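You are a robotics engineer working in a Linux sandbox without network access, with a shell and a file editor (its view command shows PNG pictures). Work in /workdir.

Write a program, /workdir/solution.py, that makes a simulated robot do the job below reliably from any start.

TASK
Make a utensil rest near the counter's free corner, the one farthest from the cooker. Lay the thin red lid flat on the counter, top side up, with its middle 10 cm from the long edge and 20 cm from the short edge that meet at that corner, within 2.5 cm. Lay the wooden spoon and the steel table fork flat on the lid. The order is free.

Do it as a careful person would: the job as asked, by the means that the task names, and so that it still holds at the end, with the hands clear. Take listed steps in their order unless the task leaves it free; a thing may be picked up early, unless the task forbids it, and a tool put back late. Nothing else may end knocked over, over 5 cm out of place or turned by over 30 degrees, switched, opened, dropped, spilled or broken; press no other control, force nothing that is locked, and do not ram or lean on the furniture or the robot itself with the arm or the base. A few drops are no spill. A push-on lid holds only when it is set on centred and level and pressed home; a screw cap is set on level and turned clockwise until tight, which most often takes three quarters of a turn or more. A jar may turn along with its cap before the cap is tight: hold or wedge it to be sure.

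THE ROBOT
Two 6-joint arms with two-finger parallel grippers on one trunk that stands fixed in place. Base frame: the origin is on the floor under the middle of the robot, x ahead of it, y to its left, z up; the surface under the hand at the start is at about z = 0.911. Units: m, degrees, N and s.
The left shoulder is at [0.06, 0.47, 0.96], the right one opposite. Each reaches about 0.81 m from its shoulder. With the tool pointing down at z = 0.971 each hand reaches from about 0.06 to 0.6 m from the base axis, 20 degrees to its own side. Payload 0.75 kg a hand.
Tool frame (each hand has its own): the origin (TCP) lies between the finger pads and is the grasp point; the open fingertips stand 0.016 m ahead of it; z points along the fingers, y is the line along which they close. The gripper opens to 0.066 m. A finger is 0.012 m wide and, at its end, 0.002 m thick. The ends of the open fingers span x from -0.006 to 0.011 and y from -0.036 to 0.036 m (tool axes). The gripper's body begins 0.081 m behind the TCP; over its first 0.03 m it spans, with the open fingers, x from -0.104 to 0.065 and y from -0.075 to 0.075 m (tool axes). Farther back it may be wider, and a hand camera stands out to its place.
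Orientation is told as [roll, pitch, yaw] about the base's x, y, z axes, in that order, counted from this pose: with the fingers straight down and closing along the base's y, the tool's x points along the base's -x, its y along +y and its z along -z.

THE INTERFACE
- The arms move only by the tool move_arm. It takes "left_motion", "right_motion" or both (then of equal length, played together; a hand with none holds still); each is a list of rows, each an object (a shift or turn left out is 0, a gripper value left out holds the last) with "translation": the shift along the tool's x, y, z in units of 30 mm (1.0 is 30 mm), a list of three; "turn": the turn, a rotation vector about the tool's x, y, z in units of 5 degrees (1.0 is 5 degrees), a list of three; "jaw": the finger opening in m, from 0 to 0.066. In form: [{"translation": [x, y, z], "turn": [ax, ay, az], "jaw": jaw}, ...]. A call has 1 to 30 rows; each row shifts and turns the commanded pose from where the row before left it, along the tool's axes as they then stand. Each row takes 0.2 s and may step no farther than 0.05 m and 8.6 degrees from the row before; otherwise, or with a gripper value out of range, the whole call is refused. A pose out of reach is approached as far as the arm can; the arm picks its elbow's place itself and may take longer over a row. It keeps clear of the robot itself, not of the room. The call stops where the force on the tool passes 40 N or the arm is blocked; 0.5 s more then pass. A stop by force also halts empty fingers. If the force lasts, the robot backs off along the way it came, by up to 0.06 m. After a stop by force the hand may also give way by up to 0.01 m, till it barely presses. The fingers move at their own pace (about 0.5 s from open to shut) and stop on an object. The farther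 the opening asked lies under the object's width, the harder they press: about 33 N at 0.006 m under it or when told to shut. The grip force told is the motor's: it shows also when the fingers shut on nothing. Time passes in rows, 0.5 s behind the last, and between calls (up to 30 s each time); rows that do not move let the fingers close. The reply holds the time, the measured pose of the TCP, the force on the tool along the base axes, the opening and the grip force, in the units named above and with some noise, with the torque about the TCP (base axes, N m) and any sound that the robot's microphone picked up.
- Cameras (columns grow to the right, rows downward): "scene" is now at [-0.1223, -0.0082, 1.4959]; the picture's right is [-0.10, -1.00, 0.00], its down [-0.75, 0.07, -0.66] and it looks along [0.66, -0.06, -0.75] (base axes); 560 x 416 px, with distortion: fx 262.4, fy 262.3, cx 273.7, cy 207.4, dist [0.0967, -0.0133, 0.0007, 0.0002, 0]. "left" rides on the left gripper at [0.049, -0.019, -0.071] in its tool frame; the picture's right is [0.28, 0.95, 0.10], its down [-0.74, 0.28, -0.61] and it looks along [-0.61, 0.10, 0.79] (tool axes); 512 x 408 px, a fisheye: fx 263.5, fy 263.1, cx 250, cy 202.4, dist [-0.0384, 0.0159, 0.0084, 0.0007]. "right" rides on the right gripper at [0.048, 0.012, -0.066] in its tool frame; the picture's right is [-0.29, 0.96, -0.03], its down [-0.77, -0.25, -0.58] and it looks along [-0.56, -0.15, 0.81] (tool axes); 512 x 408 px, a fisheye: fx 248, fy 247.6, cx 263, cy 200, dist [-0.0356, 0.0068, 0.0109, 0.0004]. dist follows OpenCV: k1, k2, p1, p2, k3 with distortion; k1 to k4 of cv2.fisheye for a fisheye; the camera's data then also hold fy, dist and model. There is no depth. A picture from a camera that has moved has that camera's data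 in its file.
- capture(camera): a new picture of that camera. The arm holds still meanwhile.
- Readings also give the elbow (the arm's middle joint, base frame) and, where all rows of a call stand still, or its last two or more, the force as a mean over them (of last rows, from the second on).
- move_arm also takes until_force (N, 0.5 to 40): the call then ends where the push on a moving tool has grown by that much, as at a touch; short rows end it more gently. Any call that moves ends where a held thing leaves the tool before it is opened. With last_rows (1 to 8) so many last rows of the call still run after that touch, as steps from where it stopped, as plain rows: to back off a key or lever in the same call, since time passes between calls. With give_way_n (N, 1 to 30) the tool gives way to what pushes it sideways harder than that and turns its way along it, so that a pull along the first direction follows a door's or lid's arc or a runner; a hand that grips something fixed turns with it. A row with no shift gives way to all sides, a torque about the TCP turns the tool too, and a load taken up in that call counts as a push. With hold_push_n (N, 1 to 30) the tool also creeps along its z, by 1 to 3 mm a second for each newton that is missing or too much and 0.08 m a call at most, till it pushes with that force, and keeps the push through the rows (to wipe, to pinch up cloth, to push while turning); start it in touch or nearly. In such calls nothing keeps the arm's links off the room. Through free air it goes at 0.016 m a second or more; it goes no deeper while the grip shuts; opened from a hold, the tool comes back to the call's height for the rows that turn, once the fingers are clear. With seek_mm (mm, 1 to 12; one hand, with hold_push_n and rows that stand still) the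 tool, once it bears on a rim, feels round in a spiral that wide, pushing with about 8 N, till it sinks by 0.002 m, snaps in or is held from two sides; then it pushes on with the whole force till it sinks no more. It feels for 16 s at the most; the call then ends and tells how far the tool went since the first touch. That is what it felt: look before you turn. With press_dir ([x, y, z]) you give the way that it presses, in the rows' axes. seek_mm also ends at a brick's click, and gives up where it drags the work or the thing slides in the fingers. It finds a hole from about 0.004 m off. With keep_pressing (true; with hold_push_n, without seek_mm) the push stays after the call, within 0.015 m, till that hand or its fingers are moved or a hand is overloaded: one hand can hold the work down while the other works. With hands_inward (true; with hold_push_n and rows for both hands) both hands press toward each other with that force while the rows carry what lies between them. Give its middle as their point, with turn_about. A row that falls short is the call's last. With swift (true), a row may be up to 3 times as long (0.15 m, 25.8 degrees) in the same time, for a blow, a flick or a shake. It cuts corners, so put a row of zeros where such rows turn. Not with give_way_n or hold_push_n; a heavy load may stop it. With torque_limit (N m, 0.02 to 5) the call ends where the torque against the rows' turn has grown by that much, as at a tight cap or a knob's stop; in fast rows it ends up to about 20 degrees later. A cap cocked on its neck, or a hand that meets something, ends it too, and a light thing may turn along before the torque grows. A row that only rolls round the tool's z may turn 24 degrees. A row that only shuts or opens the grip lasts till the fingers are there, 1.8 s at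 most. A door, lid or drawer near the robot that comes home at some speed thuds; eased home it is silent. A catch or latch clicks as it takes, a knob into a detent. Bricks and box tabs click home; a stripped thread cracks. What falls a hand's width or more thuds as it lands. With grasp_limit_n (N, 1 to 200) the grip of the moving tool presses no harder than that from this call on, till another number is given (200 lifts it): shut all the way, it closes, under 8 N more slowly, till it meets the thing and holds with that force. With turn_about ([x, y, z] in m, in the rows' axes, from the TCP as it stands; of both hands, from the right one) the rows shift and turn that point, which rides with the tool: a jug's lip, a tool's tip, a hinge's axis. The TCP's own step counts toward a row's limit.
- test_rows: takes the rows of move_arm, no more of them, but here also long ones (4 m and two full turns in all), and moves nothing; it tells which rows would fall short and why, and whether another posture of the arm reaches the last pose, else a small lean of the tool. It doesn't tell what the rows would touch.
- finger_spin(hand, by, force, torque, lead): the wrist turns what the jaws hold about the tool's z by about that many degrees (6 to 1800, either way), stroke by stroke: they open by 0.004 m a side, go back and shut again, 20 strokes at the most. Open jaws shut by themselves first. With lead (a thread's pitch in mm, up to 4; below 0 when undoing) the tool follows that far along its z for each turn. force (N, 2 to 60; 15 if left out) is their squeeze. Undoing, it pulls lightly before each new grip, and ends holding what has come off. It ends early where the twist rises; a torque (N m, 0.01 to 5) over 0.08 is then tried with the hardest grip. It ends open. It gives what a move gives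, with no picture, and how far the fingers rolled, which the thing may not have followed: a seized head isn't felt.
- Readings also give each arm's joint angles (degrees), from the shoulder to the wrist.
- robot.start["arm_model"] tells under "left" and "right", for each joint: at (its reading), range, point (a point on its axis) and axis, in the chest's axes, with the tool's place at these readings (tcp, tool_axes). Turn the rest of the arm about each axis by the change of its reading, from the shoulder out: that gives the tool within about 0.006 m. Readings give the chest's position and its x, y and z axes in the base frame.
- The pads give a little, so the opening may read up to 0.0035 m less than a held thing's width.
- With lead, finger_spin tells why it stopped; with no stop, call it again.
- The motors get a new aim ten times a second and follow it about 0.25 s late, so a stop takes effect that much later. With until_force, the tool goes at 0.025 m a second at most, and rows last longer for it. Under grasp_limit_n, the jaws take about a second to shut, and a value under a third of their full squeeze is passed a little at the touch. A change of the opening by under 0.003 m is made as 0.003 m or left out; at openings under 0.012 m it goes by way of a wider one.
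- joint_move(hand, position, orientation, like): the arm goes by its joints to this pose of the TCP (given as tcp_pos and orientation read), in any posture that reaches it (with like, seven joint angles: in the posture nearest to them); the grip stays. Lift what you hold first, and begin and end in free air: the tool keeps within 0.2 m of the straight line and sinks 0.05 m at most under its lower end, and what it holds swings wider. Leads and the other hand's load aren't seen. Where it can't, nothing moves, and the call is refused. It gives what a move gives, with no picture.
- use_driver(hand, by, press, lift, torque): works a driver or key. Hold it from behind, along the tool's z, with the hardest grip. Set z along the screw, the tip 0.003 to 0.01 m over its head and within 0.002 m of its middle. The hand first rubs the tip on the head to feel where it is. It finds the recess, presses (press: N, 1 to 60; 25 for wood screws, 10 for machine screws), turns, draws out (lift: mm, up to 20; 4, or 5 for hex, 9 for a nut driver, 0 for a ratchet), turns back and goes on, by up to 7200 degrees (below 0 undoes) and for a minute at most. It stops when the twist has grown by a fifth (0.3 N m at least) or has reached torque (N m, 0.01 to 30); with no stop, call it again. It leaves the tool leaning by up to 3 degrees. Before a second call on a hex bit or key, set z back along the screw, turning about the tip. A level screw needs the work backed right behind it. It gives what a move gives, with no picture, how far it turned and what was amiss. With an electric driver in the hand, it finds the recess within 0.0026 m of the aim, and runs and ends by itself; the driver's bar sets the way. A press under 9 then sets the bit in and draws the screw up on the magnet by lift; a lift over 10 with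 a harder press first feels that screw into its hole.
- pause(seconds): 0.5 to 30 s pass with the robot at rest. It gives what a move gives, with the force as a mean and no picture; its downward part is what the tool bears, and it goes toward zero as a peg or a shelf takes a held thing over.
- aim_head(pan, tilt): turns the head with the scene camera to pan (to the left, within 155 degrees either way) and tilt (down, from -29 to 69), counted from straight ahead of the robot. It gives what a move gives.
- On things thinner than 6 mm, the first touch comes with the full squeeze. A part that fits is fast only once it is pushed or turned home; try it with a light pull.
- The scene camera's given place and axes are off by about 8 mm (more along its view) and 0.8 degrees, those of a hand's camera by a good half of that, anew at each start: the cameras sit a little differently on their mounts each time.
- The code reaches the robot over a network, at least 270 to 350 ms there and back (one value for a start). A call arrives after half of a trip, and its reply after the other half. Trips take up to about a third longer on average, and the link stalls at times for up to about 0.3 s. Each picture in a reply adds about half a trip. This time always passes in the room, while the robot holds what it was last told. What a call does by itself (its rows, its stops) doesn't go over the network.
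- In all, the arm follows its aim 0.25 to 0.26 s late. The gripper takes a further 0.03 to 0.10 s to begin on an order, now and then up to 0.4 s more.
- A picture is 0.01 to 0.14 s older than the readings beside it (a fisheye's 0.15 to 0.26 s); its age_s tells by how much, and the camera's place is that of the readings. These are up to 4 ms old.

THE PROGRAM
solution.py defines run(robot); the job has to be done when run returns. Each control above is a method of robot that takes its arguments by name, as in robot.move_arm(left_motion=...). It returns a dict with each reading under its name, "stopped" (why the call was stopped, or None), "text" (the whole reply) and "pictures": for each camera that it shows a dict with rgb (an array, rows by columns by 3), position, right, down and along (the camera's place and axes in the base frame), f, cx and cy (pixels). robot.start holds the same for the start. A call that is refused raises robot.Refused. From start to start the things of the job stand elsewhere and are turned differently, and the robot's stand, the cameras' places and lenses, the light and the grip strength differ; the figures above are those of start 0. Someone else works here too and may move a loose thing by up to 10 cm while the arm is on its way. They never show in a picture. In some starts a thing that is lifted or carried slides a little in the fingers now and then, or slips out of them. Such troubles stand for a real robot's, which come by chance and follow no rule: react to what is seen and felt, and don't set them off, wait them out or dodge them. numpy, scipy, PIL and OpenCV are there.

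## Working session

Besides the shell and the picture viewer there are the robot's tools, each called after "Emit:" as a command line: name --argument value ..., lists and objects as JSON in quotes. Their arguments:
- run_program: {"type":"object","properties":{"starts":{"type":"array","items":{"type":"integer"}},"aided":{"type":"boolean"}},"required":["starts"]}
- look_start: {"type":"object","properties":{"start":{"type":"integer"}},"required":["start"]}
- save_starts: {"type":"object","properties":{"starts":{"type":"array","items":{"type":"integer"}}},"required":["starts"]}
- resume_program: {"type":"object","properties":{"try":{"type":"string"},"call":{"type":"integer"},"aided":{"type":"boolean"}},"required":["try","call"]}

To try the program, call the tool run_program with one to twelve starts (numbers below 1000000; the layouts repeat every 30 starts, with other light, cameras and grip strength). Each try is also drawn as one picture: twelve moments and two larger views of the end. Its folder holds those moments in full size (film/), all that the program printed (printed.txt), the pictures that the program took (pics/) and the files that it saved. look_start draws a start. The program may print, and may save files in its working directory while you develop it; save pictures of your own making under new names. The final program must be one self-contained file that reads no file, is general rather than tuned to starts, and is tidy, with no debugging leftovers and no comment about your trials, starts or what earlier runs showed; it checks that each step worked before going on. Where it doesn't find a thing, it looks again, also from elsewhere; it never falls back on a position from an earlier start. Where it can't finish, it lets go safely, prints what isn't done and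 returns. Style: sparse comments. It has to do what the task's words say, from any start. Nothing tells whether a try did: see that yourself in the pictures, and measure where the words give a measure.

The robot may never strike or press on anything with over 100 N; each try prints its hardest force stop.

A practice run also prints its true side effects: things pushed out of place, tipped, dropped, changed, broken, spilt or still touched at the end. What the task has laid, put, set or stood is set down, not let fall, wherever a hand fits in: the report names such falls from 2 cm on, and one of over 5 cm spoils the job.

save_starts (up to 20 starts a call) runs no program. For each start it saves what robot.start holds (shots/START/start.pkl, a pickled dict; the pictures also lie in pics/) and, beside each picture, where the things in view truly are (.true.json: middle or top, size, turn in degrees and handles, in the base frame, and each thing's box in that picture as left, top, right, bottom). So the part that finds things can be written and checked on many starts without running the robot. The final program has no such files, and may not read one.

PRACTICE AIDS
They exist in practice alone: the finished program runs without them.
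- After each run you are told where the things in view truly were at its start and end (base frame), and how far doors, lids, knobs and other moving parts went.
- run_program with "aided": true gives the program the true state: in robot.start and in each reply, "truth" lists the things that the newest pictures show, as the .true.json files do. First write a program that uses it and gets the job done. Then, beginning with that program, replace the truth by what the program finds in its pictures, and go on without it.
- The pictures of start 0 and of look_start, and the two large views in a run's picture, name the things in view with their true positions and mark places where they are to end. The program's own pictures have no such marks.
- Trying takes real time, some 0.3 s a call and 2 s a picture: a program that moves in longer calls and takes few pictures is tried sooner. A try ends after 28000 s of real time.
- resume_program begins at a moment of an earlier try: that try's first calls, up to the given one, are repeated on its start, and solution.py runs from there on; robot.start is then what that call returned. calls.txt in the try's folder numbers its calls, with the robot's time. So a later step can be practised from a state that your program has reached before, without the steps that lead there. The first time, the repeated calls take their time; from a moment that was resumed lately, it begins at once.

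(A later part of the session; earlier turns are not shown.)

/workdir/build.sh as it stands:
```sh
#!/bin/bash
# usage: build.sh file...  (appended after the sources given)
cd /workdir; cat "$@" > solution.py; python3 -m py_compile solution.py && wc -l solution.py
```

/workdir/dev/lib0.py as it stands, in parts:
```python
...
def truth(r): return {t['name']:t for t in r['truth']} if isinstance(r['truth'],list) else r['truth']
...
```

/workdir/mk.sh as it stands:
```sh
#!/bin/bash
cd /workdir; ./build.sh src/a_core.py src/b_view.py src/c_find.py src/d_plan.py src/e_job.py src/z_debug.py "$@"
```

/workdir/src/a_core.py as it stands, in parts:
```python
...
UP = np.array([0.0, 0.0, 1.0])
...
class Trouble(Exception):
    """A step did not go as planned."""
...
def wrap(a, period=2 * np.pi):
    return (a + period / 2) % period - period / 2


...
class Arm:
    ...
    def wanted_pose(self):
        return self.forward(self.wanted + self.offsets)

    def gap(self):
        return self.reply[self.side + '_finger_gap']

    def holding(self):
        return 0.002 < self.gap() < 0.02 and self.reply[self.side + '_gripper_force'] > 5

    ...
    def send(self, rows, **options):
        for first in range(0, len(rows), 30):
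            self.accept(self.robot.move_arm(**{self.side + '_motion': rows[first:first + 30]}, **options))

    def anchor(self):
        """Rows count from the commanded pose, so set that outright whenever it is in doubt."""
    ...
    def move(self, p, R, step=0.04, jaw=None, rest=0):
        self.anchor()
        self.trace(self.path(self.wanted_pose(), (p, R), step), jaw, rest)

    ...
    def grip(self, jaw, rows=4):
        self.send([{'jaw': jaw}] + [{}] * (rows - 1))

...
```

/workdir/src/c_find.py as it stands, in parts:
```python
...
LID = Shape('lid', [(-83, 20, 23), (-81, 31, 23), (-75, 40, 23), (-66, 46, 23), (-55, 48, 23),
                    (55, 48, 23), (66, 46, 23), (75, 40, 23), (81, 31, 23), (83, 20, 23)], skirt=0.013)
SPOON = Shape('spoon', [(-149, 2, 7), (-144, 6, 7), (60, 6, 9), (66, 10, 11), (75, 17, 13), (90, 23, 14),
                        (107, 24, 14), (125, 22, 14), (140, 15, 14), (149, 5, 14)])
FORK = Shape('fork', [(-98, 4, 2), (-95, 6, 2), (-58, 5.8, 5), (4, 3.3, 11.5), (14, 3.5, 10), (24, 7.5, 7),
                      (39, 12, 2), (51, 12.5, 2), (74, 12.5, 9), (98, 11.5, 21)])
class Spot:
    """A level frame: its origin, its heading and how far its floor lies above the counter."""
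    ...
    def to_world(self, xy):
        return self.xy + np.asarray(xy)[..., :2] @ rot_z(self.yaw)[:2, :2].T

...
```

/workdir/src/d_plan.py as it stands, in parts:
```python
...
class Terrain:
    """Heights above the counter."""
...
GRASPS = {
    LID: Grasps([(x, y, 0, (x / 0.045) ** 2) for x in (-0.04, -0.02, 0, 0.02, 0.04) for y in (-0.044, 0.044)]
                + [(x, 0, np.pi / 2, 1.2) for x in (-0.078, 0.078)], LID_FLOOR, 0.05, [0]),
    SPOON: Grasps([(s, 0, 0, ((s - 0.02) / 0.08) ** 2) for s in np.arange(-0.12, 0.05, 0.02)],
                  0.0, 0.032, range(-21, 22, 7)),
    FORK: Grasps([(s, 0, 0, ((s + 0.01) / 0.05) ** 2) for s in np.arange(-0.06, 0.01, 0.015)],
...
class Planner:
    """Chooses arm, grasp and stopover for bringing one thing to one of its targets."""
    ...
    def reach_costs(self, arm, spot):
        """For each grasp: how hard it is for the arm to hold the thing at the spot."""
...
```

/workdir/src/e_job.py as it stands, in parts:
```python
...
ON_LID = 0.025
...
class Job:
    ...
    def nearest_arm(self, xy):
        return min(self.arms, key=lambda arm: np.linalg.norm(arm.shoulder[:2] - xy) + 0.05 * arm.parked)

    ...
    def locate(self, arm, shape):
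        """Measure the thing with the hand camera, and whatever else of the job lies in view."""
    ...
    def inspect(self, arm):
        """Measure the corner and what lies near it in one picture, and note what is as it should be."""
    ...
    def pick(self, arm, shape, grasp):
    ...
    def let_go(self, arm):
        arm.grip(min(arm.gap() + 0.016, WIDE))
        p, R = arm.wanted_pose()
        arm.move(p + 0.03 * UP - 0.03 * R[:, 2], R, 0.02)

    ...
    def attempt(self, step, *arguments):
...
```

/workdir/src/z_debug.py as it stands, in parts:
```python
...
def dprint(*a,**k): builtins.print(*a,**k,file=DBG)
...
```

View /workdir/v/a.png

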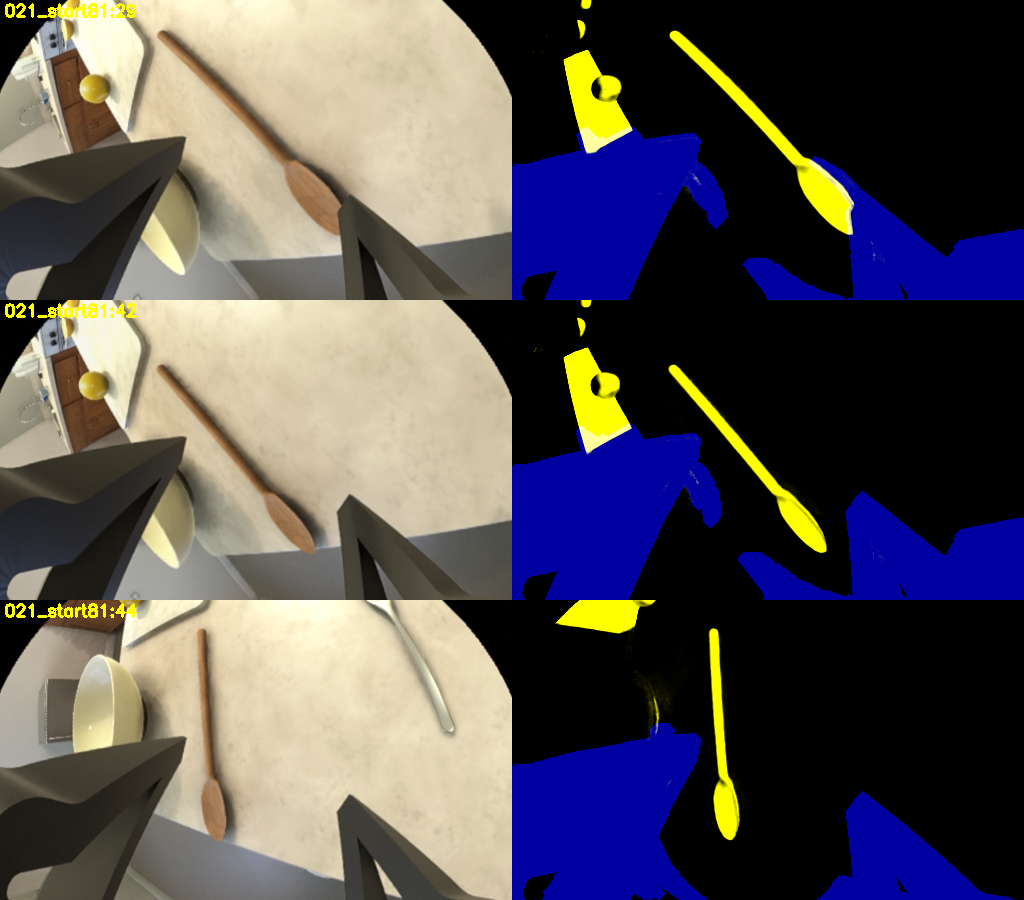

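```bash
cd /workdir && cat > dev/e13.py <<'EOF'

def main(robot):
    job=Job(robot)
    for s in (LID,SPOON,FORK): job.attempt(job.search,s)
    for _ in range(5):
        if LID not in job.done: job.attempt(job.advance,LID)
    for _ in range(4):
        if FORK not in job.done: job.attempt(job.advance,FORK)
    rng=np.random.default_rng(int(abs(robot.start['left_tcp_pos'][0])*1e4)); arm=job.nearest_arm(job.spots[LID].xy); G=GRASPS[FORK]
    T=lambda n='fork': robot.truth[n]
    out=[]; held=False
    job.inspect(arm)
    for trial in range(40):
        try:
            if not held:
                job.locate(arm,FORK); job.inspect(arm)
                pl=Planner(FORK,Terrain(),job.counter,job.corner)
                g=np.where(G.level,G.costs+pl.reach_costs(arm,job.spots[FORK]),np.inf).argmin()
                job.pick(arm,FORK,g); held=True; arm.anchor()
            lid=job.spots[LID]; fr=Spot(lid.xy,lid.yaw+np.pi*(abs(wrap(job.spots[FORK].yaw-lid.yaw))>1.6))
            def pose(al,ac,yaw,up): return G.pose(Spot(fr.to_world([al,ac]),fr.yaw+np.radians(yaw),ON_LID+up),job.counter,g)
            al,ac,yaw=rng.uniform(-0.025,0.025),rng.uniform(0.012,0.029)*rng.choice([-1,1]),rng.uniform(-4,4)
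            arm.move(*pose(al,ac,yaw,0.014),0.01,rest=1); l=T('lid'); ez=T()['centre'][2]-l['centre'][2]-0.0175-0.014
            arm.move(*pose(al,ac,yaw,-ez),0.005); before=T(); gap=arm.gap()
            arm.send([{'jaw':gap+0.001},{},{},{'jaw':gap+0.0045},{},{},{'jaw':gap+0.016},{},{},{}]); after=T(); l=T('lid')
            arm.grip(0.0); again=T()
            out.append(dict(cmd=(al,ac,yaw,0,0),before=before,after=after,lid=l,again=again,gap=arm.gap()))
            if not arm.holding(): raise Trouble('missed')
            if ez<-0.003 or ez>0.005 or again['tilt']>12: raise Trouble('shifted')
            p,R=arm.wanted_pose(); arm.move(p+0.016*UP,R,0.01)
        except Trouble as t:
            dprint('TR',t); held=False; job.let_go(arm)
        pickle.dump(out,open('trials.pkl','wb'))
EOF
./mk.sh dev/e13.py
```

```text
1406 solution.py
```

```bash
cd /workdir && ls && wc -l src/*.py && cat mk.sh build.sh && cat src/a_core.py
```

```text
__pycache__
build.sh
crops.py
dev
dl.sh
last.py
mk.sh
mont.py
pics
runs
shots
solution.py
src
start0
summ.py
v
  273 src/a_core.py
  209 src/b_view.py
  244 src/c_find.py
  166 src/d_plan.py
  393 src/e_job.py
   88 src/z_debug.py
 1373 total
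#!/bin/bash
cd /workdir; ./build.sh src/a_core.py src/b_view.py src/c_find.py src/d_plan.py src/e_job.py src/z_debug.py "$@"
#!/bin/bash
# usage: build.sh file...  (appended after the sources given)
cd /workdir; cat "$@" > solution.py; python3 -m py_compile solution.py && wc -l solution.py
"""Lay the red lid near the counter's free corner, then the wooden spoon and the fork on it."""
import collections
import functools
import itertools

import cv2
import numpy as np
from scipy import ndimage as ndi
from scipy.spatial.transform import Rotation

UP = np.array([0.0, 0.0, 1.0])
DOWNWARD = np.diag([-1.0, 1.0, -1.0])
TIP = 0.016
WIDE = 0.066
COUNTER_GUESS = 0.911


class Trouble(Exception):
    """A step did not go as planned."""


# ---------------------------------------------------------------- geometry

def turn(vector):
    return Rotation.from_rotvec(vector).as_matrix()


def rotation_vector(R):
    return Rotation.from_matrix(R).as_rotvec()


def rotation(axis, angle):
    i, j = (axis + 1) % 3, (axis + 2) % 3
    R = np.zeros(np.shape(angle) + (3, 3))
    R[..., axis, axis] = 1
    R[..., i, i] = R[..., j, j] = np.cos(angle)
    R[..., j, i], R[..., i, j] = np.sin(angle), -np.sin(angle)
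    return R


rot_x, rot_y, rot_z = (functools.partial(rotation, axis) for axis in range(3))


def wrap(a, period=2 * np.pi):
    return (a + period / 2) % period - period / 2


def direction(a):
    return np.array([np.cos(a), np.sin(a)])


def camera_axes(picture):
    u, _, vt = np.linalg.svd(np.array([picture['right'], picture['down'], picture['along']], float).T)
    return u @ vt


# ---------------------------------------------------------------- arms

class Arm:
    """One arm. Poses are true ones: the joint readings plus their calibrated offsets."""

    def __init__(self, robot, side):
        self.robot, self.side = robot, side
        self.sign = 1 if side == 'left' else -1
        self.reply = robot.start
        model = robot.start['arm_model'][side]
        points = np.array(model['point'])
        self.shoulder = points[1] + robot.start['chest position']
        self.upper = np.linalg.norm(points[3] - points[1])
        self.fore = np.linalg.norm(points[5] - points[3])
        self.hand = np.linalg.norm(np.array(model['tcp']) - points[5])
        self.offsets = np.zeros(6)
        self.mount_error = np.zeros(6)
        p, R = self.read_pose()
        picture = robot.start['pictures'][side]
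        self.mount = R.T @ (np.array(picture['position']) - p), R.T @ camera_axes(picture)
        self.aim = self.wanted = self.read_joints()
        self.lead = self.trim = np.zeros(6)
        self.least_bend = 33
        self.anchored = self.parked = self.strained = False
        self.finger_masks = []

    def forward(self, q):
        heading, a1, a2 = rot_z(q[0]), q[1], q[1] + q[2]
        reach = self.upper * np.sin(a1) + self.fore * np.sin(a2)
        rise = self.upper * np.cos(a1) + self.fore * np.cos(a2)
        R = heading @ rot_y(a2) @ rot_z(q[3]) @ rot_y(q[4]) @ rot_z(q[5])
        return self.shoulder + heading @ [reach, 0.0, rise] + self.hand * R[:, 2], R

    def inverse(self, p, R):
        x, y, z = np.moveaxis(p - self.hand * R[..., 2] - self.shoulder, -1, 0)
        span = np.clip(np.sqrt(x * x + y * y + z * z), 0.1, self.upper + self.fore - 1e-6)
        line = np.arctan2(np.hypot(x, y), z)
        a1 = line - np.arccos((self.upper ** 2 + span ** 2 - self.fore ** 2) / (2 * self.upper * span))
        a2 = line + np.arccos((self.fore ** 2 + span ** 2 - self.upper ** 2) / (2 * self.fore * span))
        heading = np.arctan2(y, x)
        M = rot_y(-a2) @ rot_z(-heading) @ R
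        return np.stack([heading, a1, a2 - a1, np.arctan2(M[..., 1, 2], M[..., 0, 2]),
                         np.arccos(np.clip(M[..., 2, 2], -1, 1)), np.arctan2(M[..., 2, 1], -M[..., 2, 0])], -1)

    def slack(self, p, R):
        """Degrees by which a pose keeps clear of the nearest joint limit."""
        q = np.degrees(self.inverse(p, R) - self.offsets).T
        return np.min([80 - q[1], q[2] - self.least_bend, 130 - q[2], 100 - abs(q[3]),
                       124 - q[4], q[4] - 15, 172 - abs(q[5])], axis=0)

    def read_pose(self):
        angles = self.reply[self.side + '_orientation']
        R = Rotation.from_euler('xyz', angles, degrees=True).as_matrix() @ DOWNWARD
        return np.array(self.reply[self.side + '_tcp_pos']), R

    def read_joints(self):
        return self.inverse(*self.read_pose())

    def pose(self):
        return self.forward(self.read_joints() + self.offsets)

    def wanted_pose(self):
        return self.forward(self.wanted + self.offsets)

    def gap(self):
        return self.reply[self.side + '_finger_gap']

    def holding(self):
        return 0.002 < self.gap() < 0.02 and self.reply[self.side + '_gripper_force'] > 5

    def to_polar(self, p, R):
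        """Heading, radius and height about the shoulder, then the tool's lean (two) and spin."""
        d = p - self.shoulder
        heading = np.arctan2(d[1], d[0])
        local = rot_z(-heading) @ R
        axis = np.cross(-UP, local[:, 2])
        size = np.linalg.norm(axis)
        lean = axis / max(size, 1e-9) * np.arctan2(size, -local[2, 2])
        rest = turn(-lean) @ local @ DOWNWARD
        return np.array([heading, np.hypot(d[0], d[1]), p[2], lean[0], lean[1], np.arctan2(rest[1, 0], rest[0, 0])])

    def from_polar(self, c):
        p = np.append(self.shoulder[:2] + c[1] * direction(c[0]), c[2])
        return p, rot_z(c[0]) @ turn([c[3], c[4], 0.0]) @ rot_z(c[5]) @ DOWNWARD

    def accept(self, reply):
        self.reply = reply
        if reply['stopped'] or 'out of reach' in reply['text']:
            self.aim = self.wanted = self.read_joints()
            self.anchored, self.strained = False, 'force' in (reply['stopped'] or '')
            raise Trouble(f"the {self.side} arm stopped: {reply['stopped'] or 'out of reach'}")

    def send(self, rows, **options):
        for first in range(0, len(rows), 30):
            self.accept(self.robot.move_arm(**{self.side + '_motion': rows[first:first + 30]}, **options))

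    def anchor(self):
        """Rows count from the commanded pose, so set that outright whenever it is in doubt."""
        if self.strained:
            self.fold()
        if not self.anchored:
            self.trim = np.zeros(6)
            p, R = self.forward(self.command())
            angles = Rotation.from_matrix(R @ DOWNWARD).as_euler('xyz', degrees=True)
            try:
                reply = self.robot.joint_move(hand=self.side, position=p.tolist(), orientation=angles.tolist(),
                                              like=self.reply[self.side + '_joint angles'])
            except self.robot.Refused:
                self.follow([self.command()])
            else:
                self.aim, self.anchored = self.command(), True
                self.accept(reply)

    def fold(self):
        """Stretched out, the friction of shoulder and elbow together reads as a hard push: move them by turns."""
        self.strained = False
        if np.degrees(self.wanted[2]) < 45:
            self.least_bend = max(self.least_bend, np.degrees(self.wanted[2]) + 2)
        while np.degrees(self.wanted[2]) < 45:
            for step, lead in (([0, -2, 0, 0, 2, 0], -1.0), ([0, 0, 3.8, 0, -3.8, 0], 1.0)):
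                self.wanted, self.lead, self.anchored = self.wanted + np.radians(step), np.full(6, lead), False
                self.anchor()

    def follow(self, joints, jaw=None, rest=0):
        """Command a list of joint vectors, one or more rows each."""
        rows, (p, R) = [], self.forward(self.aim)
        for q in joints:
            p1, R1 = self.forward(q)
            spin = rotation_vector(R.T @ R1)
            parts = int(max(np.linalg.norm(p1 - p) / 0.048, np.degrees(np.linalg.norm(spin)) / 8.3)) + 1
            for k in range(parts):
                shift = (R @ turn(spin * k / parts)).T @ (p1 - p) / parts
                rows.append({'translation': (shift / 0.03).tolist(), 'turn': (np.degrees(spin) / parts / 5).tolist()})
            p, R = p1, R1
        if jaw is not None:
            rows[0]['jaw'] = jaw
        self.aim, self.parked = joints[-1], False
        self.send(rows + [{}] * rest)

    def path(self, start, end, step=0.04):
        """Poses from start to end, round the shoulder, eased in and out."""
        a, b = self.to_polar(*start), self.to_polar(*end)
        d = b - a
        length = np.linalg.norm([d[0] * max(a[1], b[1]), d[1], d[2]])
        angle = np.degrees(np.linalg.norm([d[0] + d[5], d[3], d[4]]))
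        count = int(max(length / step, angle / 8)) + 3
        speed = np.minimum(np.minimum(np.arange(count), np.arange(count)[::-1]) + 1, 3)
        return [self.from_polar(a + d * t) for t in np.cumsum(speed) / speed.sum()]

    def command(self):
        """The aim that brings the joints to where they are wanted, against friction and sag."""
        load = np.sin(self.wanted[1])
        sag = np.radians([0, 0.83 + 1.07 * load, 0.38, 0, 0, 0])
        friction = np.radians([0.12, 0.75 + 0.6 * load, 0.38, 0, 0.2, 0.15])
        return self.wanted - sag + self.lead * friction + self.trim

    def want(self, p, R):
        """The aim for a pose, which is drawn in where it would stretch the arm too far."""
        x, y, z = p - self.hand * R[:, 2] - self.shoulder
        span = abs(self.upper + self.fore * np.exp(1j * (np.radians(self.least_bend) + self.offsets[2])))
        p = p - np.array([x, y, 0]) * max(1 - np.sqrt((span ** 2 - z ** 2) / (x * x + y * y)), 0)
        step = self.inverse(p, R) - self.offsets - self.wanted
        self.wanted = self.wanted + step
        self.lead = np.clip(self.lead + step / np.radians(0.12), -1, 1)
        return self.command()

    def trace(self, poses, jaw=None, rest=0):
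        self.follow([self.want(*pose) for pose in poses], jaw, rest)

    def move(self, p, R, step=0.04, jaw=None, rest=0):
        self.anchor()
        self.trace(self.path(self.wanted_pose(), (p, R), step), jaw, rest)

    def settle(self, within=(0.002, 0.002, 0.005), tries=3):
        """Make up for the joints' lag until the tool is where it is wanted."""
        for _ in range(tries):
            if np.linalg.norm((self.pose()[0] - self.wanted_pose()[0]) / within) < 1:
                break
            self.trim = self.trim + self.wanted - self.read_joints()
            self.follow([(self.aim + self.command()) / 2, self.command()])

    def grip(self, jaw, rows=4):
        self.send([{'jaw': jaw}] + [{}] * (rows - 1))

    def press(self, rows, force=4):
        """Play rows while the tool creeps down till it bears lightly on what is under it."""
        p, R = self.forward(self.aim)
        self.send(rows, hold_push_n=force, press_dir=(R.T @ -UP).tolist())
        p[2] = self.read_pose()[0][2] - 0.008
        self.aim, self.wanted, self.anchored = self.inverse(p, R), self.read_joints(), False

    def lift(self, height):
        p, R = self.wanted_pose()
        self.want(p + height * UP, R)
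        self.anchored = False
        self.anchor()

    def viewpoints(self, target, axis, distance):
        """Poses from which the hand camera sees the target clear of the fingers, best first."""
        heading = self.to_polar(target, DOWNWARD)[0]
        options = []
        for lean, spin in itertools.product(range(0, 41, 10), range(-160, 161, 20)):
            R = self.from_polar([heading, 0, 0, 0, -np.radians(lean), np.radians(spin)])[1]
            ray = R @ rot_y(np.radians(-14)) @ UP
            p = target - distance * ray - R @ self.mount[0]
            if self.slack(p, R) > 6:
                askew = wrap(np.arctan2(R[1, 1], R[0, 1]) - axis, np.pi)
                options.append(((np.arccos(-ray[2]) / 0.45) ** 2 + (askew / 0.7) ** 2 + (spin / 150) ** 2, p, R))
        return [option[1:] for option in sorted(options, key=lambda option: option[0])]

    def park(self):
        if not self.parked:
            self.anchor()
            heading, radius, z, _, _, spin = self.to_polar(*self.wanted_pose())
            self.move(*self.from_polar([heading, min(radius, 0.4), max(z, 1.12), 0, 0, spin]), jaw=WIDE)
            self.move(*self.from_polar([1.6 * self.sign, 0.38, 1.14, 0, 0, 0]))
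            self.parked = True
```

```bash
cd /workdir && cat src/b_view.py src/c_find.py
```

```text
# ---------------------------------------------------------------- pictures

class Grid:
    """A level raster; rows run along the base's x, columns along its y."""

    def __init__(self, low, high, cell):
        self.cell = cell
        self.low = np.round(np.asarray(low[:2]) / cell) * cell
        self.shape = tuple(np.round((np.asarray(high[:2]) - self.low) / cell).astype(int))

    @classmethod
    def around(cls, centre, half, cell):
        return cls(np.asarray(centre[:2]) - half, np.asarray(centre[:2]) + half, cell)

    def xy(self, index):
        return self.low + np.asarray(index) * self.cell

    def index(self, xy):
        return (np.asarray(xy)[..., :2] - self.low) / self.cell

    def points(self, z):
        xy = self.xy(np.moveaxis(np.indices(self.shape), 0, -1))
        return np.dstack([xy, np.full(self.shape, z)])


class View:
    """A picture with its lens and its camera's pose."""

    def __init__(self, picture, arm=None):
        self.lens, self.arm = picture, arm
        self.rgb = picture['rgb'].astype(np.float32)
        self.given = np.array(picture['position'], float), camera_axes(picture)
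        if arm:
            R = self.given[1] @ arm.mount[1].T
            self.joints = arm.inverse(self.given[0] - R @ arm.mount[0], R)

    def pose(self):
        arm = self.arm
        if not arm:
            return self.given
        p, R = arm.forward(self.joints + arm.offsets)
        return p + R @ (arm.mount[0] + arm.mount_error[:3]), R @ turn(arm.mount_error[3:]) @ arm.mount[1]

    def project(self, points, widest=1.15):
        position, R = self.pose()
        x, y, z = np.moveaxis(((points - position) @ R).astype(np.float32), -1, 0)
        k = self.lens['dist']
        r = np.hypot(x, y) + 1e-9
        angle = np.arctan2(r, z)
        if self.lens['model'] == 'fisheye':
            t = angle ** 2
            scale = angle * (1 + t * (k[0] + t * (k[1] + t * (k[2] + t * k[3])))) / r
            u, v = x * scale, y * scale
        else:
            x, y = x / np.maximum(z, 1e-3), y / np.maximum(z, 1e-3)
            t = np.minimum(x * x + y * y, 4)
            scale = 1 + t * (k[0] + t * (k[1] + t * k[4]))
            u = x * scale + 2 * k[2] * x * y + k[3] * (t + 2 * x * x)
            v = y * scale + 2 * k[3] * x * y + k[2] * (t + 2 * y * y)
        u = np.where(angle < widest, u * self.lens['f'] + self.lens['cx'], -99)
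        return u.astype(np.float32), (v * self.lens['fy'] + self.lens['cy']).astype(np.float32)

    def flatten(self, image, grid, z):
        """The image as it lies on the level plane at height z."""
        return cv2.remap(image, *self.project(grid.points(z)), cv2.INTER_LINEAR)


def blur(image, sigma):
    return cv2.GaussianBlur(image, (0, 0), sigma)


def masked_blur(image, mask, sigma):
    mask = mask.astype(np.float32)
    if image.ndim == 3:
        return blur(image * mask[..., None], sigma) / (blur(mask, sigma)[..., None] + 1e-6)
    return blur(image * mask, sigma) / (blur(mask, sigma) + 1e-6)


# ---------------------------------------------------------------- calibration

class Calibration:
    """Finds the joint offsets, the hand cameras' seats and the counter's height.

    They are the values with which the laminate's pattern lines up between hand pictures
    and with which fingertips that touch the counter lie in its plane.
    """
    CELL, PATCH = 0.0015, 16
    SPREAD = np.r_[np.radians([1.0, 1.5, 2.0, 3.0, 2.5, 2.0]), [0.005] * 3, np.radians([0.4] * 3)]

    def __init__(self, arms):
        self.arms = arms
        self.counter = COUNTER_GUESS
        self.views, self.pairs, self.touches = [], [], []

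    def texture(self, view, grid):
        flat = view.flatten(view.rgb, grid, self.counter)
        grey = flat.mean(2)
        tint = flat / (grey[..., None] + 1)
        near = np.linalg.norm(grid.points(0)[..., :2] - view.pose()[0][:2], axis=2) < 0.36
        bright = near & (grey > 0.45 * np.percentile(grey, 95)) & (grey > 40)
        if bright.sum() < 500:
            return np.zeros(grid.shape, np.float32), np.zeros(grid.shape, bool)
        bare = near & (np.abs(tint - np.median(tint[bright], axis=0)).max(2) < 0.06)
        bare = ndi.binary_erosion(bare & (grey > 0.6 * np.median(grey[bright])), iterations=4)
        log = np.log(grey + 1)
        detail = masked_blur(log, bare, 1.2) - masked_blur(log, bare, 5)
        return np.clip(detail * bare, -0.025, 0.025), bare

    def match(self, first, second, grid, textures, search):
        """Rays of the two views, in their cameras' axes, that show the same spots."""
        (a, seen_a), (b, seen_b) = textures
        r, size = self.PATCH, 2 * self.PATCH + 1
        shared = cv2.blur((seen_a & seen_b).astype(np.float32), (size, size)) > 0.9
        found = []
        for i, j in itertools.product(*(range(r + search, n - r - search, 16) for n in grid.shape)):
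            patch = a[i - r:i + r + 1, j - r:j + r + 1]
            if not shared[i, j] or (np.abs(patch) > 0.024).mean() > 0.03 or patch.std() < 5e-4:
                continue
            area = b[i - r - search:i + r + search + 1, j - r - search:j + r + search + 1]
            score = cv2.matchTemplate(area, patch, cv2.TM_CCOEFF_NORMED)
            k, m = np.unravel_index(score.argmax(), score.shape)
            if score[k, m] > 0.5 and 0 < min(k, m) and max(k, m) < 2 * search:
                found.append([(i, j), (i + k - search + peak_offset(score[k - 1:k + 2, m]),
                                       j + m - search + peak_offset(score[k, m - 1:m + 2]))])
        if len(found) < 6:
            return None
        spots = grid.xy(np.array(found))
        rays = []
        for n, view in enumerate((first, second)):
            position, R = view.pose()
            rays.append((np.c_[spots[:, n], np.full(len(spots), self.counter)] - position) @ R)
        return first, second, rays

    def values(self):
        return np.concatenate([np.r_[arm.offsets, arm.mount_error] for arm in self.arms] + [[self.counter]])

    def assign(self, x):
        for n, arm in enumerate(self.arms):
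            arm.offsets, arm.mount_error = x[12 * n:12 * n + 6], x[12 * n + 6:12 * n + 12]
        self.counter = x[-1]

    def misfits(self, x):
        """Gaps in mm between matched spots, and between touching fingertips and the counter."""
        self.assign(x)
        poses = {view: view.pose() for view in self.views}
        gaps = [np.zeros((0, 2))]
        for first, second, rays in self.pairs:
            spots, heights = [], []
            for view, ray in zip((first, second), rays):
                position, R = poses[view]
                d = ray @ R.T
                heights.append(position[2] - self.counter)
                spots.append(position[:2] - d[:, :2] * heights[-1] / d[:, 2:])
            gaps.append((spots[0] - spots[1]) * 0.22 / np.mean(heights))
        for arm, joints, gap in self.touches:
            gaps.append([[lowest_tip(*arm.forward(joints + arm.offsets), gap) - self.counter, 0.0]])
        return 1000 * np.concatenate(gaps)

    def solve(self, tolerances):
        x = self.values()
        centre = np.append(np.zeros(len(x) - 1), COUNTER_GUESS)
        spread = np.append(np.tile(self.SPREAD, len(self.arms)), 0.008)
        share = np.concatenate([np.full(len(rays[0]), min(0.3, 12 / len(rays[0]))) for _, _, rays in self.pairs]
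                               + [np.ones(len(self.touches))])
        for tolerance in tolerances:
            gaps = self.misfits(x)
            slopes = np.stack([(self.misfits(x + 1e-5 * e) - gaps).ravel() / 1e-5 for e in np.eye(len(x))], 1)
            weight = np.repeat(share / (1 + (gaps ** 2).sum(1) / tolerance ** 2), 2)
            x = x - np.linalg.solve(slopes.T @ (slopes * weight[:, None]) + np.diag(spread ** -2),
                                    slopes.T @ (weight * gaps.ravel()) + (x - centre) / spread ** 2)
        self.assign(x)

    def add_view(self, view):
        def apart(other):
            return np.linalg.norm(other.pose()[0] - view.pose()[0])

        own = sorted((v for v in self.views if v.arm is view.arm), key=apart)
        others = sorted((v for v in self.views if v.arm is not view.arm), key=apart)
        partners = [v for v in own[:3] + others[:2] if apart(v) < 0.45]
        self.views.append(view)
        grid = Grid.around(view.pose()[0], 0.38, self.CELL)
        earlier = self.pairs
        rounds = [(34, (20, 12, 7, 4, 2)), (12, (4, 2, 1.5))] if len(own) < 3 else []
        for search, tolerances in (rounds + [(7, (3, 1.5))] if partners else []):
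            mine = self.texture(view, grid)
            pairs = [self.match(view, v, grid, (mine, self.texture(v, grid)), search) for v in partners]
            self.pairs = earlier + [pair for pair in pairs if pair]
            self.solve(tolerances)

    def support(self, arm):
        """How many pairs of this arm's views line up well."""
        good = np.linalg.norm(self.misfits(self.values()), axis=1) < 2
        ends = np.cumsum([len(rays[0]) for _, _, rays in self.pairs]).astype(int)
        return sum(first.arm is arm and second.arm is arm and part.sum() >= 8 and part.mean() > 0.5
                   for (first, second, _), part in zip(self.pairs, np.split(good, ends)))

    def add_touch(self, arm):
        self.touches.append((arm, arm.read_joints(), arm.gap()))
        self.solve((6, 4))


def peak_offset(three):
    return (three[0] - three[2]) / (2 * (three[0] - 2 * three[1] + three[2]) - 1e-9)


def lowest_tip(p, R, gap):
    return p[2] + TIP * R[2, 2] - abs(R[2, 1]) * (gap / 2 + 0.002) + min(-0.006 * R[2, 0], 0.006 * R[2, 0])


# ---------------------------------------------------------------- things

class Shape:
    """A thing's outline, from rows of (place along it, half width, height) in mm."""

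    def __init__(self, name, rows, skirt=0.0):
        self.name, self.skirt = name, skirt
        self.rows = np.array(rows) / 1000
        loop = np.r_[self.rows, self.rows[::-1] * [1, -1, 1], self.rows[:1]]
        run = np.r_[0, np.cumsum(np.linalg.norm(np.diff(loop[:, :2], axis=0), axis=1))]
        self.outline = np.stack([np.interp(np.arange(120) / 120 * run[-1], run, c) for c in loop.T], 1)
        tangent = np.roll(self.outline, -1, 0) - np.roll(self.outline, 1, 0)
        self.normals = np.cross(UP, tangent) / np.linalg.norm(tangent[:, :2], axis=1, keepdims=True)


LID = Shape('lid', [(-83, 20, 23), (-81, 31, 23), (-75, 40, 23), (-66, 46, 23), (-55, 48, 23),
                    (55, 48, 23), (66, 46, 23), (75, 40, 23), (81, 31, 23), (83, 20, 23)], skirt=0.013)
SPOON = Shape('spoon', [(-149, 2, 7), (-144, 6, 7), (60, 6, 9), (66, 10, 11), (75, 17, 13), (90, 23, 14),
                        (107, 24, 14), (125, 22, 14), (140, 15, 14), (149, 5, 14)])
FORK = Shape('fork', [(-98, 4, 2), (-95, 6, 2), (-58, 5.8, 5), (4, 3.3, 11.5), (14, 3.5, 10), (24, 7.5, 7),
                      (39, 12, 2), (51, 12.5, 2), (74, 12.5, 9), (98, 11.5, 21)])


class Spot:
    """A level frame: its origin, its heading and how far its floor lies above the counter."""

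    def __init__(self, xy, yaw, lift=0.0, size=1.0):
        self.xy, self.yaw, self.lift, self.size = np.array(xy[:2], float), yaw, lift, size
        self.score, self.arm = 0.0, None

    def to_world(self, xy):
        return self.xy + np.asarray(xy)[..., :2] @ rot_z(self.yaw)[:2, :2].T

    def to_local(self, xy):
        return (np.asarray(xy)[..., :2] - self.xy) @ rot_z(self.yaw)[:2, :2]


def ramp(x, low, high):
    return np.clip((x - low) / (high - low), 0, 1)


def on_counter(corner, xy, margin=0.0):
    along, inward = np.moveaxis(corner.to_local(xy), -1, 0)
    return (along > margin) & (inward > margin) & (along < 1.2) & (inward < 0.7)


# ---------------------------------------------------------------- finding

NEUTRAL = 0.2


class Finder:
    """Finds things and the counter's corner in one view."""

    def __init__(self, view, counter):
        self.view, self.counter = view, counter
        self.log = np.log(blur(view.rgb, 0.6) + 8)
        position = view.pose()[0]
        grid = Grid.around(position if view.arm else [0.55, 0.0], 0.3, 0.01)
        pixels = view.flatten(self.log, grid, counter).reshape(-1, 3)
        paleness = pixels.min(1)
        usual, palest = np.percentile(paleness[paleness > 2], [60, 95])
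        self.bare = np.median(pixels[paleness >= max(usual, palest - 0.3)], axis=0)
        self.hidden = self.finger_mask() if view.arm else np.zeros(self.log.shape[:2], bool)

    def finger_mask(self):
        view = self.view
        p, R = view.arm.forward(view.joints + view.arm.offsets)
        tips = view.project(p + np.array([[0, -0.035, TIP], [0, 0.035, TIP]]) @ R.T)[1]
        relative = self.log - self.bare
        dark = (relative.max(2) < -0.6) & (relative[..., 0] - relative[..., 1] < 0.3)
        dark[:max(int(tips.min()) - 25, 0)] = False
        labels = ndi.label(ndi.binary_opening(dark, iterations=2))[0]
        border = np.r_[labels[-1], labels[:, 0], labels[:, -1]]
        return ndi.binary_dilation(np.isin(labels, border[border > 0]), iterations=4)

    def silhouettes(self, things, margin):
        mask = np.zeros(self.hidden.shape, np.uint8)
        for shape, spot in things:
            outline = shape.outline * spot.size + (margin + shape.skirt / 2) * shape.normals
            points = np.c_[spot.to_world(outline), self.counter + spot.lift + outline[:, 2] - shape.skirt]
            pixels = np.round(self.view.project(points, 2.0)).T
            cv2.fillPoly(mask, [pixels.astype(np.int32)], 1)
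        return mask > 0

    def evidence(self, shape):
        """How much each pixel looks like a part of the thing, from 0 to 1."""
        relative = self.log - self.bare
        red, yellow = relative[..., 0] - relative[..., 1], relative[..., 1] - relative[..., 2]
        lid = ramp(red - 0.5 * np.maximum(yellow, 0), 0.2, 0.4)
        warmth = np.maximum(red + yellow, 0) * (1 - lid)
        width = 101 if self.view.arm else 19
        warmth -= cv2.morphologyEx(blur(warmth, 1.5), cv2.MORPH_OPEN, np.ones((width, width), np.uint8))
        wood = ramp(warmth, 0.06, 0.3) * ramp(red, 0.02, 0.1) * ramp(yellow, -0.02, 0.06)
        if shape is not FORK:
            return lid if shape is LID else wood
        if self.view.arm:
            detail = blur(np.abs((blur(self.log, 0.6) - blur(self.log, 1.5)).mean(2)), 1.0)
            grain = np.median(detail[(self.log - self.bare).min(2) > -0.4])
            detail = ramp(np.log(detail / (grain + 0.001) + 1e-3), 0.3, 2.3)
        else:
            plain = np.log(cv2.medianBlur(self.view.lens['rgb'], 15).astype(np.float32) + 8)
            detail = ramp(blur(np.abs(self.log - plain).max(2), 0.7), 0.03, 0.12)
        return detail * (1 - np.maximum(lid, wood))

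    def candidates(self, shape, evidence, centre, half, lift, yaws, count):
        """The best places on a coarse raster."""
        cell, margin = 0.003, 56
        grid = Grid.around(centre, np.asarray(half) + margin * cell, cell)
        rows, columns = np.array(grid.shape) - 2 * margin
        outline, normals = shape.outline[::2], shape.normals[::2]
        levels = np.round((outline[:, 2] - shape.skirt / 2) / 0.004).astype(int)
        soft = blur(evidence, 1.5 if self.view.arm else 0.5)
        both = np.dstack([np.where(self.hidden, 0, soft - NEUTRAL), soft * ~self.hidden]).astype(np.float32)
        layers = {k: cv2.split(self.view.flatten(both, grid, self.counter + lift + 0.004 * k)) for k in set(levels)}
        inset = 0.01 if shape is LID else 0.004 if shape is SPOON else 0.002
        best, best_yaw = np.full((rows, columns), -np.inf, np.float32), np.zeros((rows, columns))
        for yaw in yaws:
            parts = np.zeros((6, rows, columns), np.float32)
            for side, (offset, add) in enumerate(((-inset, np.add), (0.011, np.subtract))):
                steps = np.round(Spot([0, 0], yaw).to_world(outline + offset * normals) / cell).astype(int) + margin
                for n, (i, j) in enumerate(steps):
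                    add(parts[n // 10], layers[levels[n]][side][i:i + rows, j:j + columns], out=parts[n // 10])
            score = parts.mean(0) + 0.5 * parts.min(0)
            best_yaw[score > best] = yaw
            best = np.maximum(best, score)
        peaks = np.argwhere(best == ndi.maximum_filter(best, 15))
        peaks = peaks[np.argsort(-best[tuple(peaks.T)])[:count]]
        return [Spot(grid.xy(peak + margin), best_yaw[tuple(peak)], lift) for peak in peaks]

    def contrasts(self, shape, image, lift, poses):
        """For poses (x, y, yaw, size): inside against outside along the outline, and where that is seen."""
        position = self.view.pose()[0]
        spin = np.exp(1j * poses[:, 2:3])
        normals = spin * (shape.normals @ [1, 1j, 0])
        outline = poses[:, :2] @ [[1], [1j]] + poses[:, 3:] * spin * (shape.outline @ [1, 1j, 0])
        away = outline - position @ [1, 1j, 0]
        z = self.counter + lift + shape.outline[:, 2] - shape.skirt * ((away / normals).real < 0)
        pixel = np.maximum(np.hypot(abs(away), position[2] - z) / self.view.lens['f'], 0.0009)
        inset, outset = (1.0, 5.0) if shape is FORK else (2.0, 2.0)
        samples = []
        for offset in (-np.minimum(inset * pixel, 0.005), np.minimum(outset * pixel, 0.01)):
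            points = outline + offset * normals
            samples.append(cv2.remap(image, *self.view.project(np.dstack([points.real, points.imag, z])),
                                     cv2.INTER_LINEAR))
        return samples[0][..., 0] - samples[1][..., 0], samples[0][..., 1] * samples[1][..., 1]

    def refine(self, shape, evidence, spot, size=None):
        image = np.dstack([blur(evidence, 0.8), ~self.hidden]).astype(np.float32)
        pose = np.r_[spot.xy, spot.yaw, 1.0]
        stencil = np.array(list(itertools.product((0, -1, 1), repeat=4))) * [0.004, 0.0015, 0.025, 0.04]
        for scale in (2, 1, 1, 1, 0.5, 0.5, 0.25, 0.25):
            poses = pose + scale * np.c_[Spot([0, 0], pose[2]).to_world(stencil), stencil[:, 2:]]
            poses[:, 3] = size or np.clip(poses[:, 3], 0.88, 1.12)
            contrast, seen = self.contrasts(shape, image, spot.lift, poses)
            parts = ((contrast - NEUTRAL) * seen).reshape(len(poses), 6, -1).mean(2)
            best = (parts.mean(1) + 0.2 * parts.min(1)).argmax()
            pose = poses[best]
        found = Spot(pose, pose[2], spot.lift, pose[3])
        found.seen, found.arm = seen[best].mean(), self.view.arm
        found.score = NEUTRAL + (parts[best].mean() + 0.5 * parts[best].min()) / 1.5
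        if shape is FORK and self.view.arm and not size:
            found.score *= 0.3 + 0.7 * self.tines(image, found)
        return found

    def tines(self, image, spot):
        """How clearly there are stripes where the fork's tines should be, from 0 to 1."""
        patch = np.stack(np.meshgrid(np.linspace(0.058, 0.093, 12), np.arange(-13, 14) / 1000), -1)
        z = self.counter + spot.lift + np.interp(patch[..., 0], FORK.rows[:, 0], FORK.rows[:, 2])
        pixels = self.view.project(np.dstack([spot.to_world(patch * spot.size), z]))
        detail, seen = cv2.split(cv2.remap(image, *pixels, cv2.INTER_LINEAR))
        steps = np.diff(cv2.remap(self.log, *pixels, cv2.INTER_LINEAR).mean(2), axis=0)
        wave = np.exp(2j * np.pi * np.arange(len(steps)) / 6.9) / len(steps)
        striped = 2 * abs(wave @ (steps - steps.mean(0))) ** 2 / (steps.var(0) + 1e-4)
        weight = seen.min(0) / max(seen.min(0).sum(), 6)
        return ramp(striped @ weight, 0.1, 0.33) * ramp(detail[3::5].min(0) @ weight, 0.1, 0.45)

    def runs_on(self, shape, spot):
        """How far the evidence goes on beyond the ends of the supposed thing, from 0 to 1."""
        beyond = np.stack(np.meshgrid(shape.rows[-1, 0] + np.arange(0.025, 0.055, 0.005), [-0.02, 0, 0.02]), -1)
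        evidence = self.evidence(shape).astype(np.float32)
        ends = [np.dstack([spot.to_world(side * beyond), np.full(beyond.shape[:2], self.counter)]) for side in (-1, 1)]
        return np.mean([cv2.remap(evidence, *self.view.project(end), cv2.INTER_LINEAR).max(0) for end in ends])

    def find(self, shape, centre, half, lift=0.0, count=4):
        """Places near the centre that look like the thing, best first."""
        evidence = self.evidence(shape)
        yaws = np.radians(np.arange(0, 180, 6) if shape is LID else np.arange(0, 360, 3))
        spots = self.candidates(shape, evidence, centre, half, lift, yaws, count)
        if shape is FORK:
            spots += [Spot(spot.xy, spot.yaw + np.pi, lift) for spot in spots]
        return sorted((self.refine(shape, evidence, spot) for spot in spots), key=lambda spot: -spot.score)

    def track(self, shape, known, half):
        """The best place for a thing that should lie about as known."""
        evidence = self.evidence(shape)
        yaws = known.yaw + np.radians(np.arange(-15, 16, 3))
        spots = [known] + self.candidates(shape, evidence, known.xy, half, known.lift, yaws, 1)
        return max((self.refine(shape, evidence, spot, known.size) for spot in spots),
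                   key=lambda spot: spot.score - np.linalg.norm(spot.xy - known.xy))

    def edges(self, frame, grid):
        """Evidence that the worktop begins at each cell, going along the frame's x and along its y."""
        relative = self.log - self.bare
        image = np.dstack([relative.mean(2), relative[..., 0] - relative[..., 2], ~self.hidden]).astype(np.float32)
        points = grid.points(self.counter)
        points[..., :2] = frame.to_world(points)
        flat = blur(cv2.remap(image, *self.view.project(points), cv2.INTER_LINEAR), 1)
        found = []
        for axis in (0, 1):
            inner, outer = np.roll(flat, -1, axis), np.roll(flat, 1, axis)
            brighter, warmer, _ = cv2.split(inner - outer)
            step = np.maximum(brighter, 0 if axis else -0.5 * brighter) + 2 * np.maximum(warmer, 0)
            pale = ramp(np.roll(flat[..., 0], -6, axis), -0.8, -0.45)
            found.append(step / (step + 0.15) * pale * (inner[..., 2] * outer[..., 2] > 0.98))
        return found

    def find_corner(self, guess, half, swing):
        """The counter's corner near the guess, with its x along the long edge and its y along the short one."""
        cell, length = (0.0015, 90) if self.view.arm else (0.005, 80)
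        grid = Grid([-half[0] - 40 * cell, -half[1]], np.add(half, [0.25, length * cell]), cell)
        frames = [Spot(guess.xy, guess.yaw + a) for a in np.radians(np.linspace(-swing, swing, 41))]
        frame = max(frames, key=lambda frame: self.edges(frame, grid)[1][:, 2:-length].mean(0).max())
        short, long = self.edges(frame, grid)
        j = 2 + long[:, 2:-length].mean(0).argmax()
        bend = int(0.03 / cell)
        stretch = ndi.uniform_filter1d(long[:, j], 40)
        begins = np.roll(stretch, -20 - bend) - np.roll(stretch, 20)
        score = np.sqrt(short[:, j + bend:j + length].mean(1) * np.maximum(begins, 0))[40:-40 - bend]
        corner = Spot(frame.to_world(grid.xy([40 + score.argmax(), j])), frame.yaw)
        corner.score = score.max()
        return corner

    def clutter(self, without):
        """Pixels that show neither bare worktop nor the given things, and those among them that are solidly dark."""
        relative = self.log - self.bare
        dark = relative.max(2) < -0.6
        detail = np.abs((self.log - blur(self.log, 2)).mean(2))
        other = dark | (detail > 0.025 + 3 * np.median(detail[abs(relative).max(2) < 0.15]))
        unknown = ~ndi.binary_dilation(self.silhouettes(without, 0.012), iterations=3)
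        other = ndi.binary_opening(ndi.binary_closing(other & unknown, np.ones((6, 6))), np.ones((3, 3)))
        return other, ndi.binary_opening(dark & unknown, np.ones((8, 8)))
```

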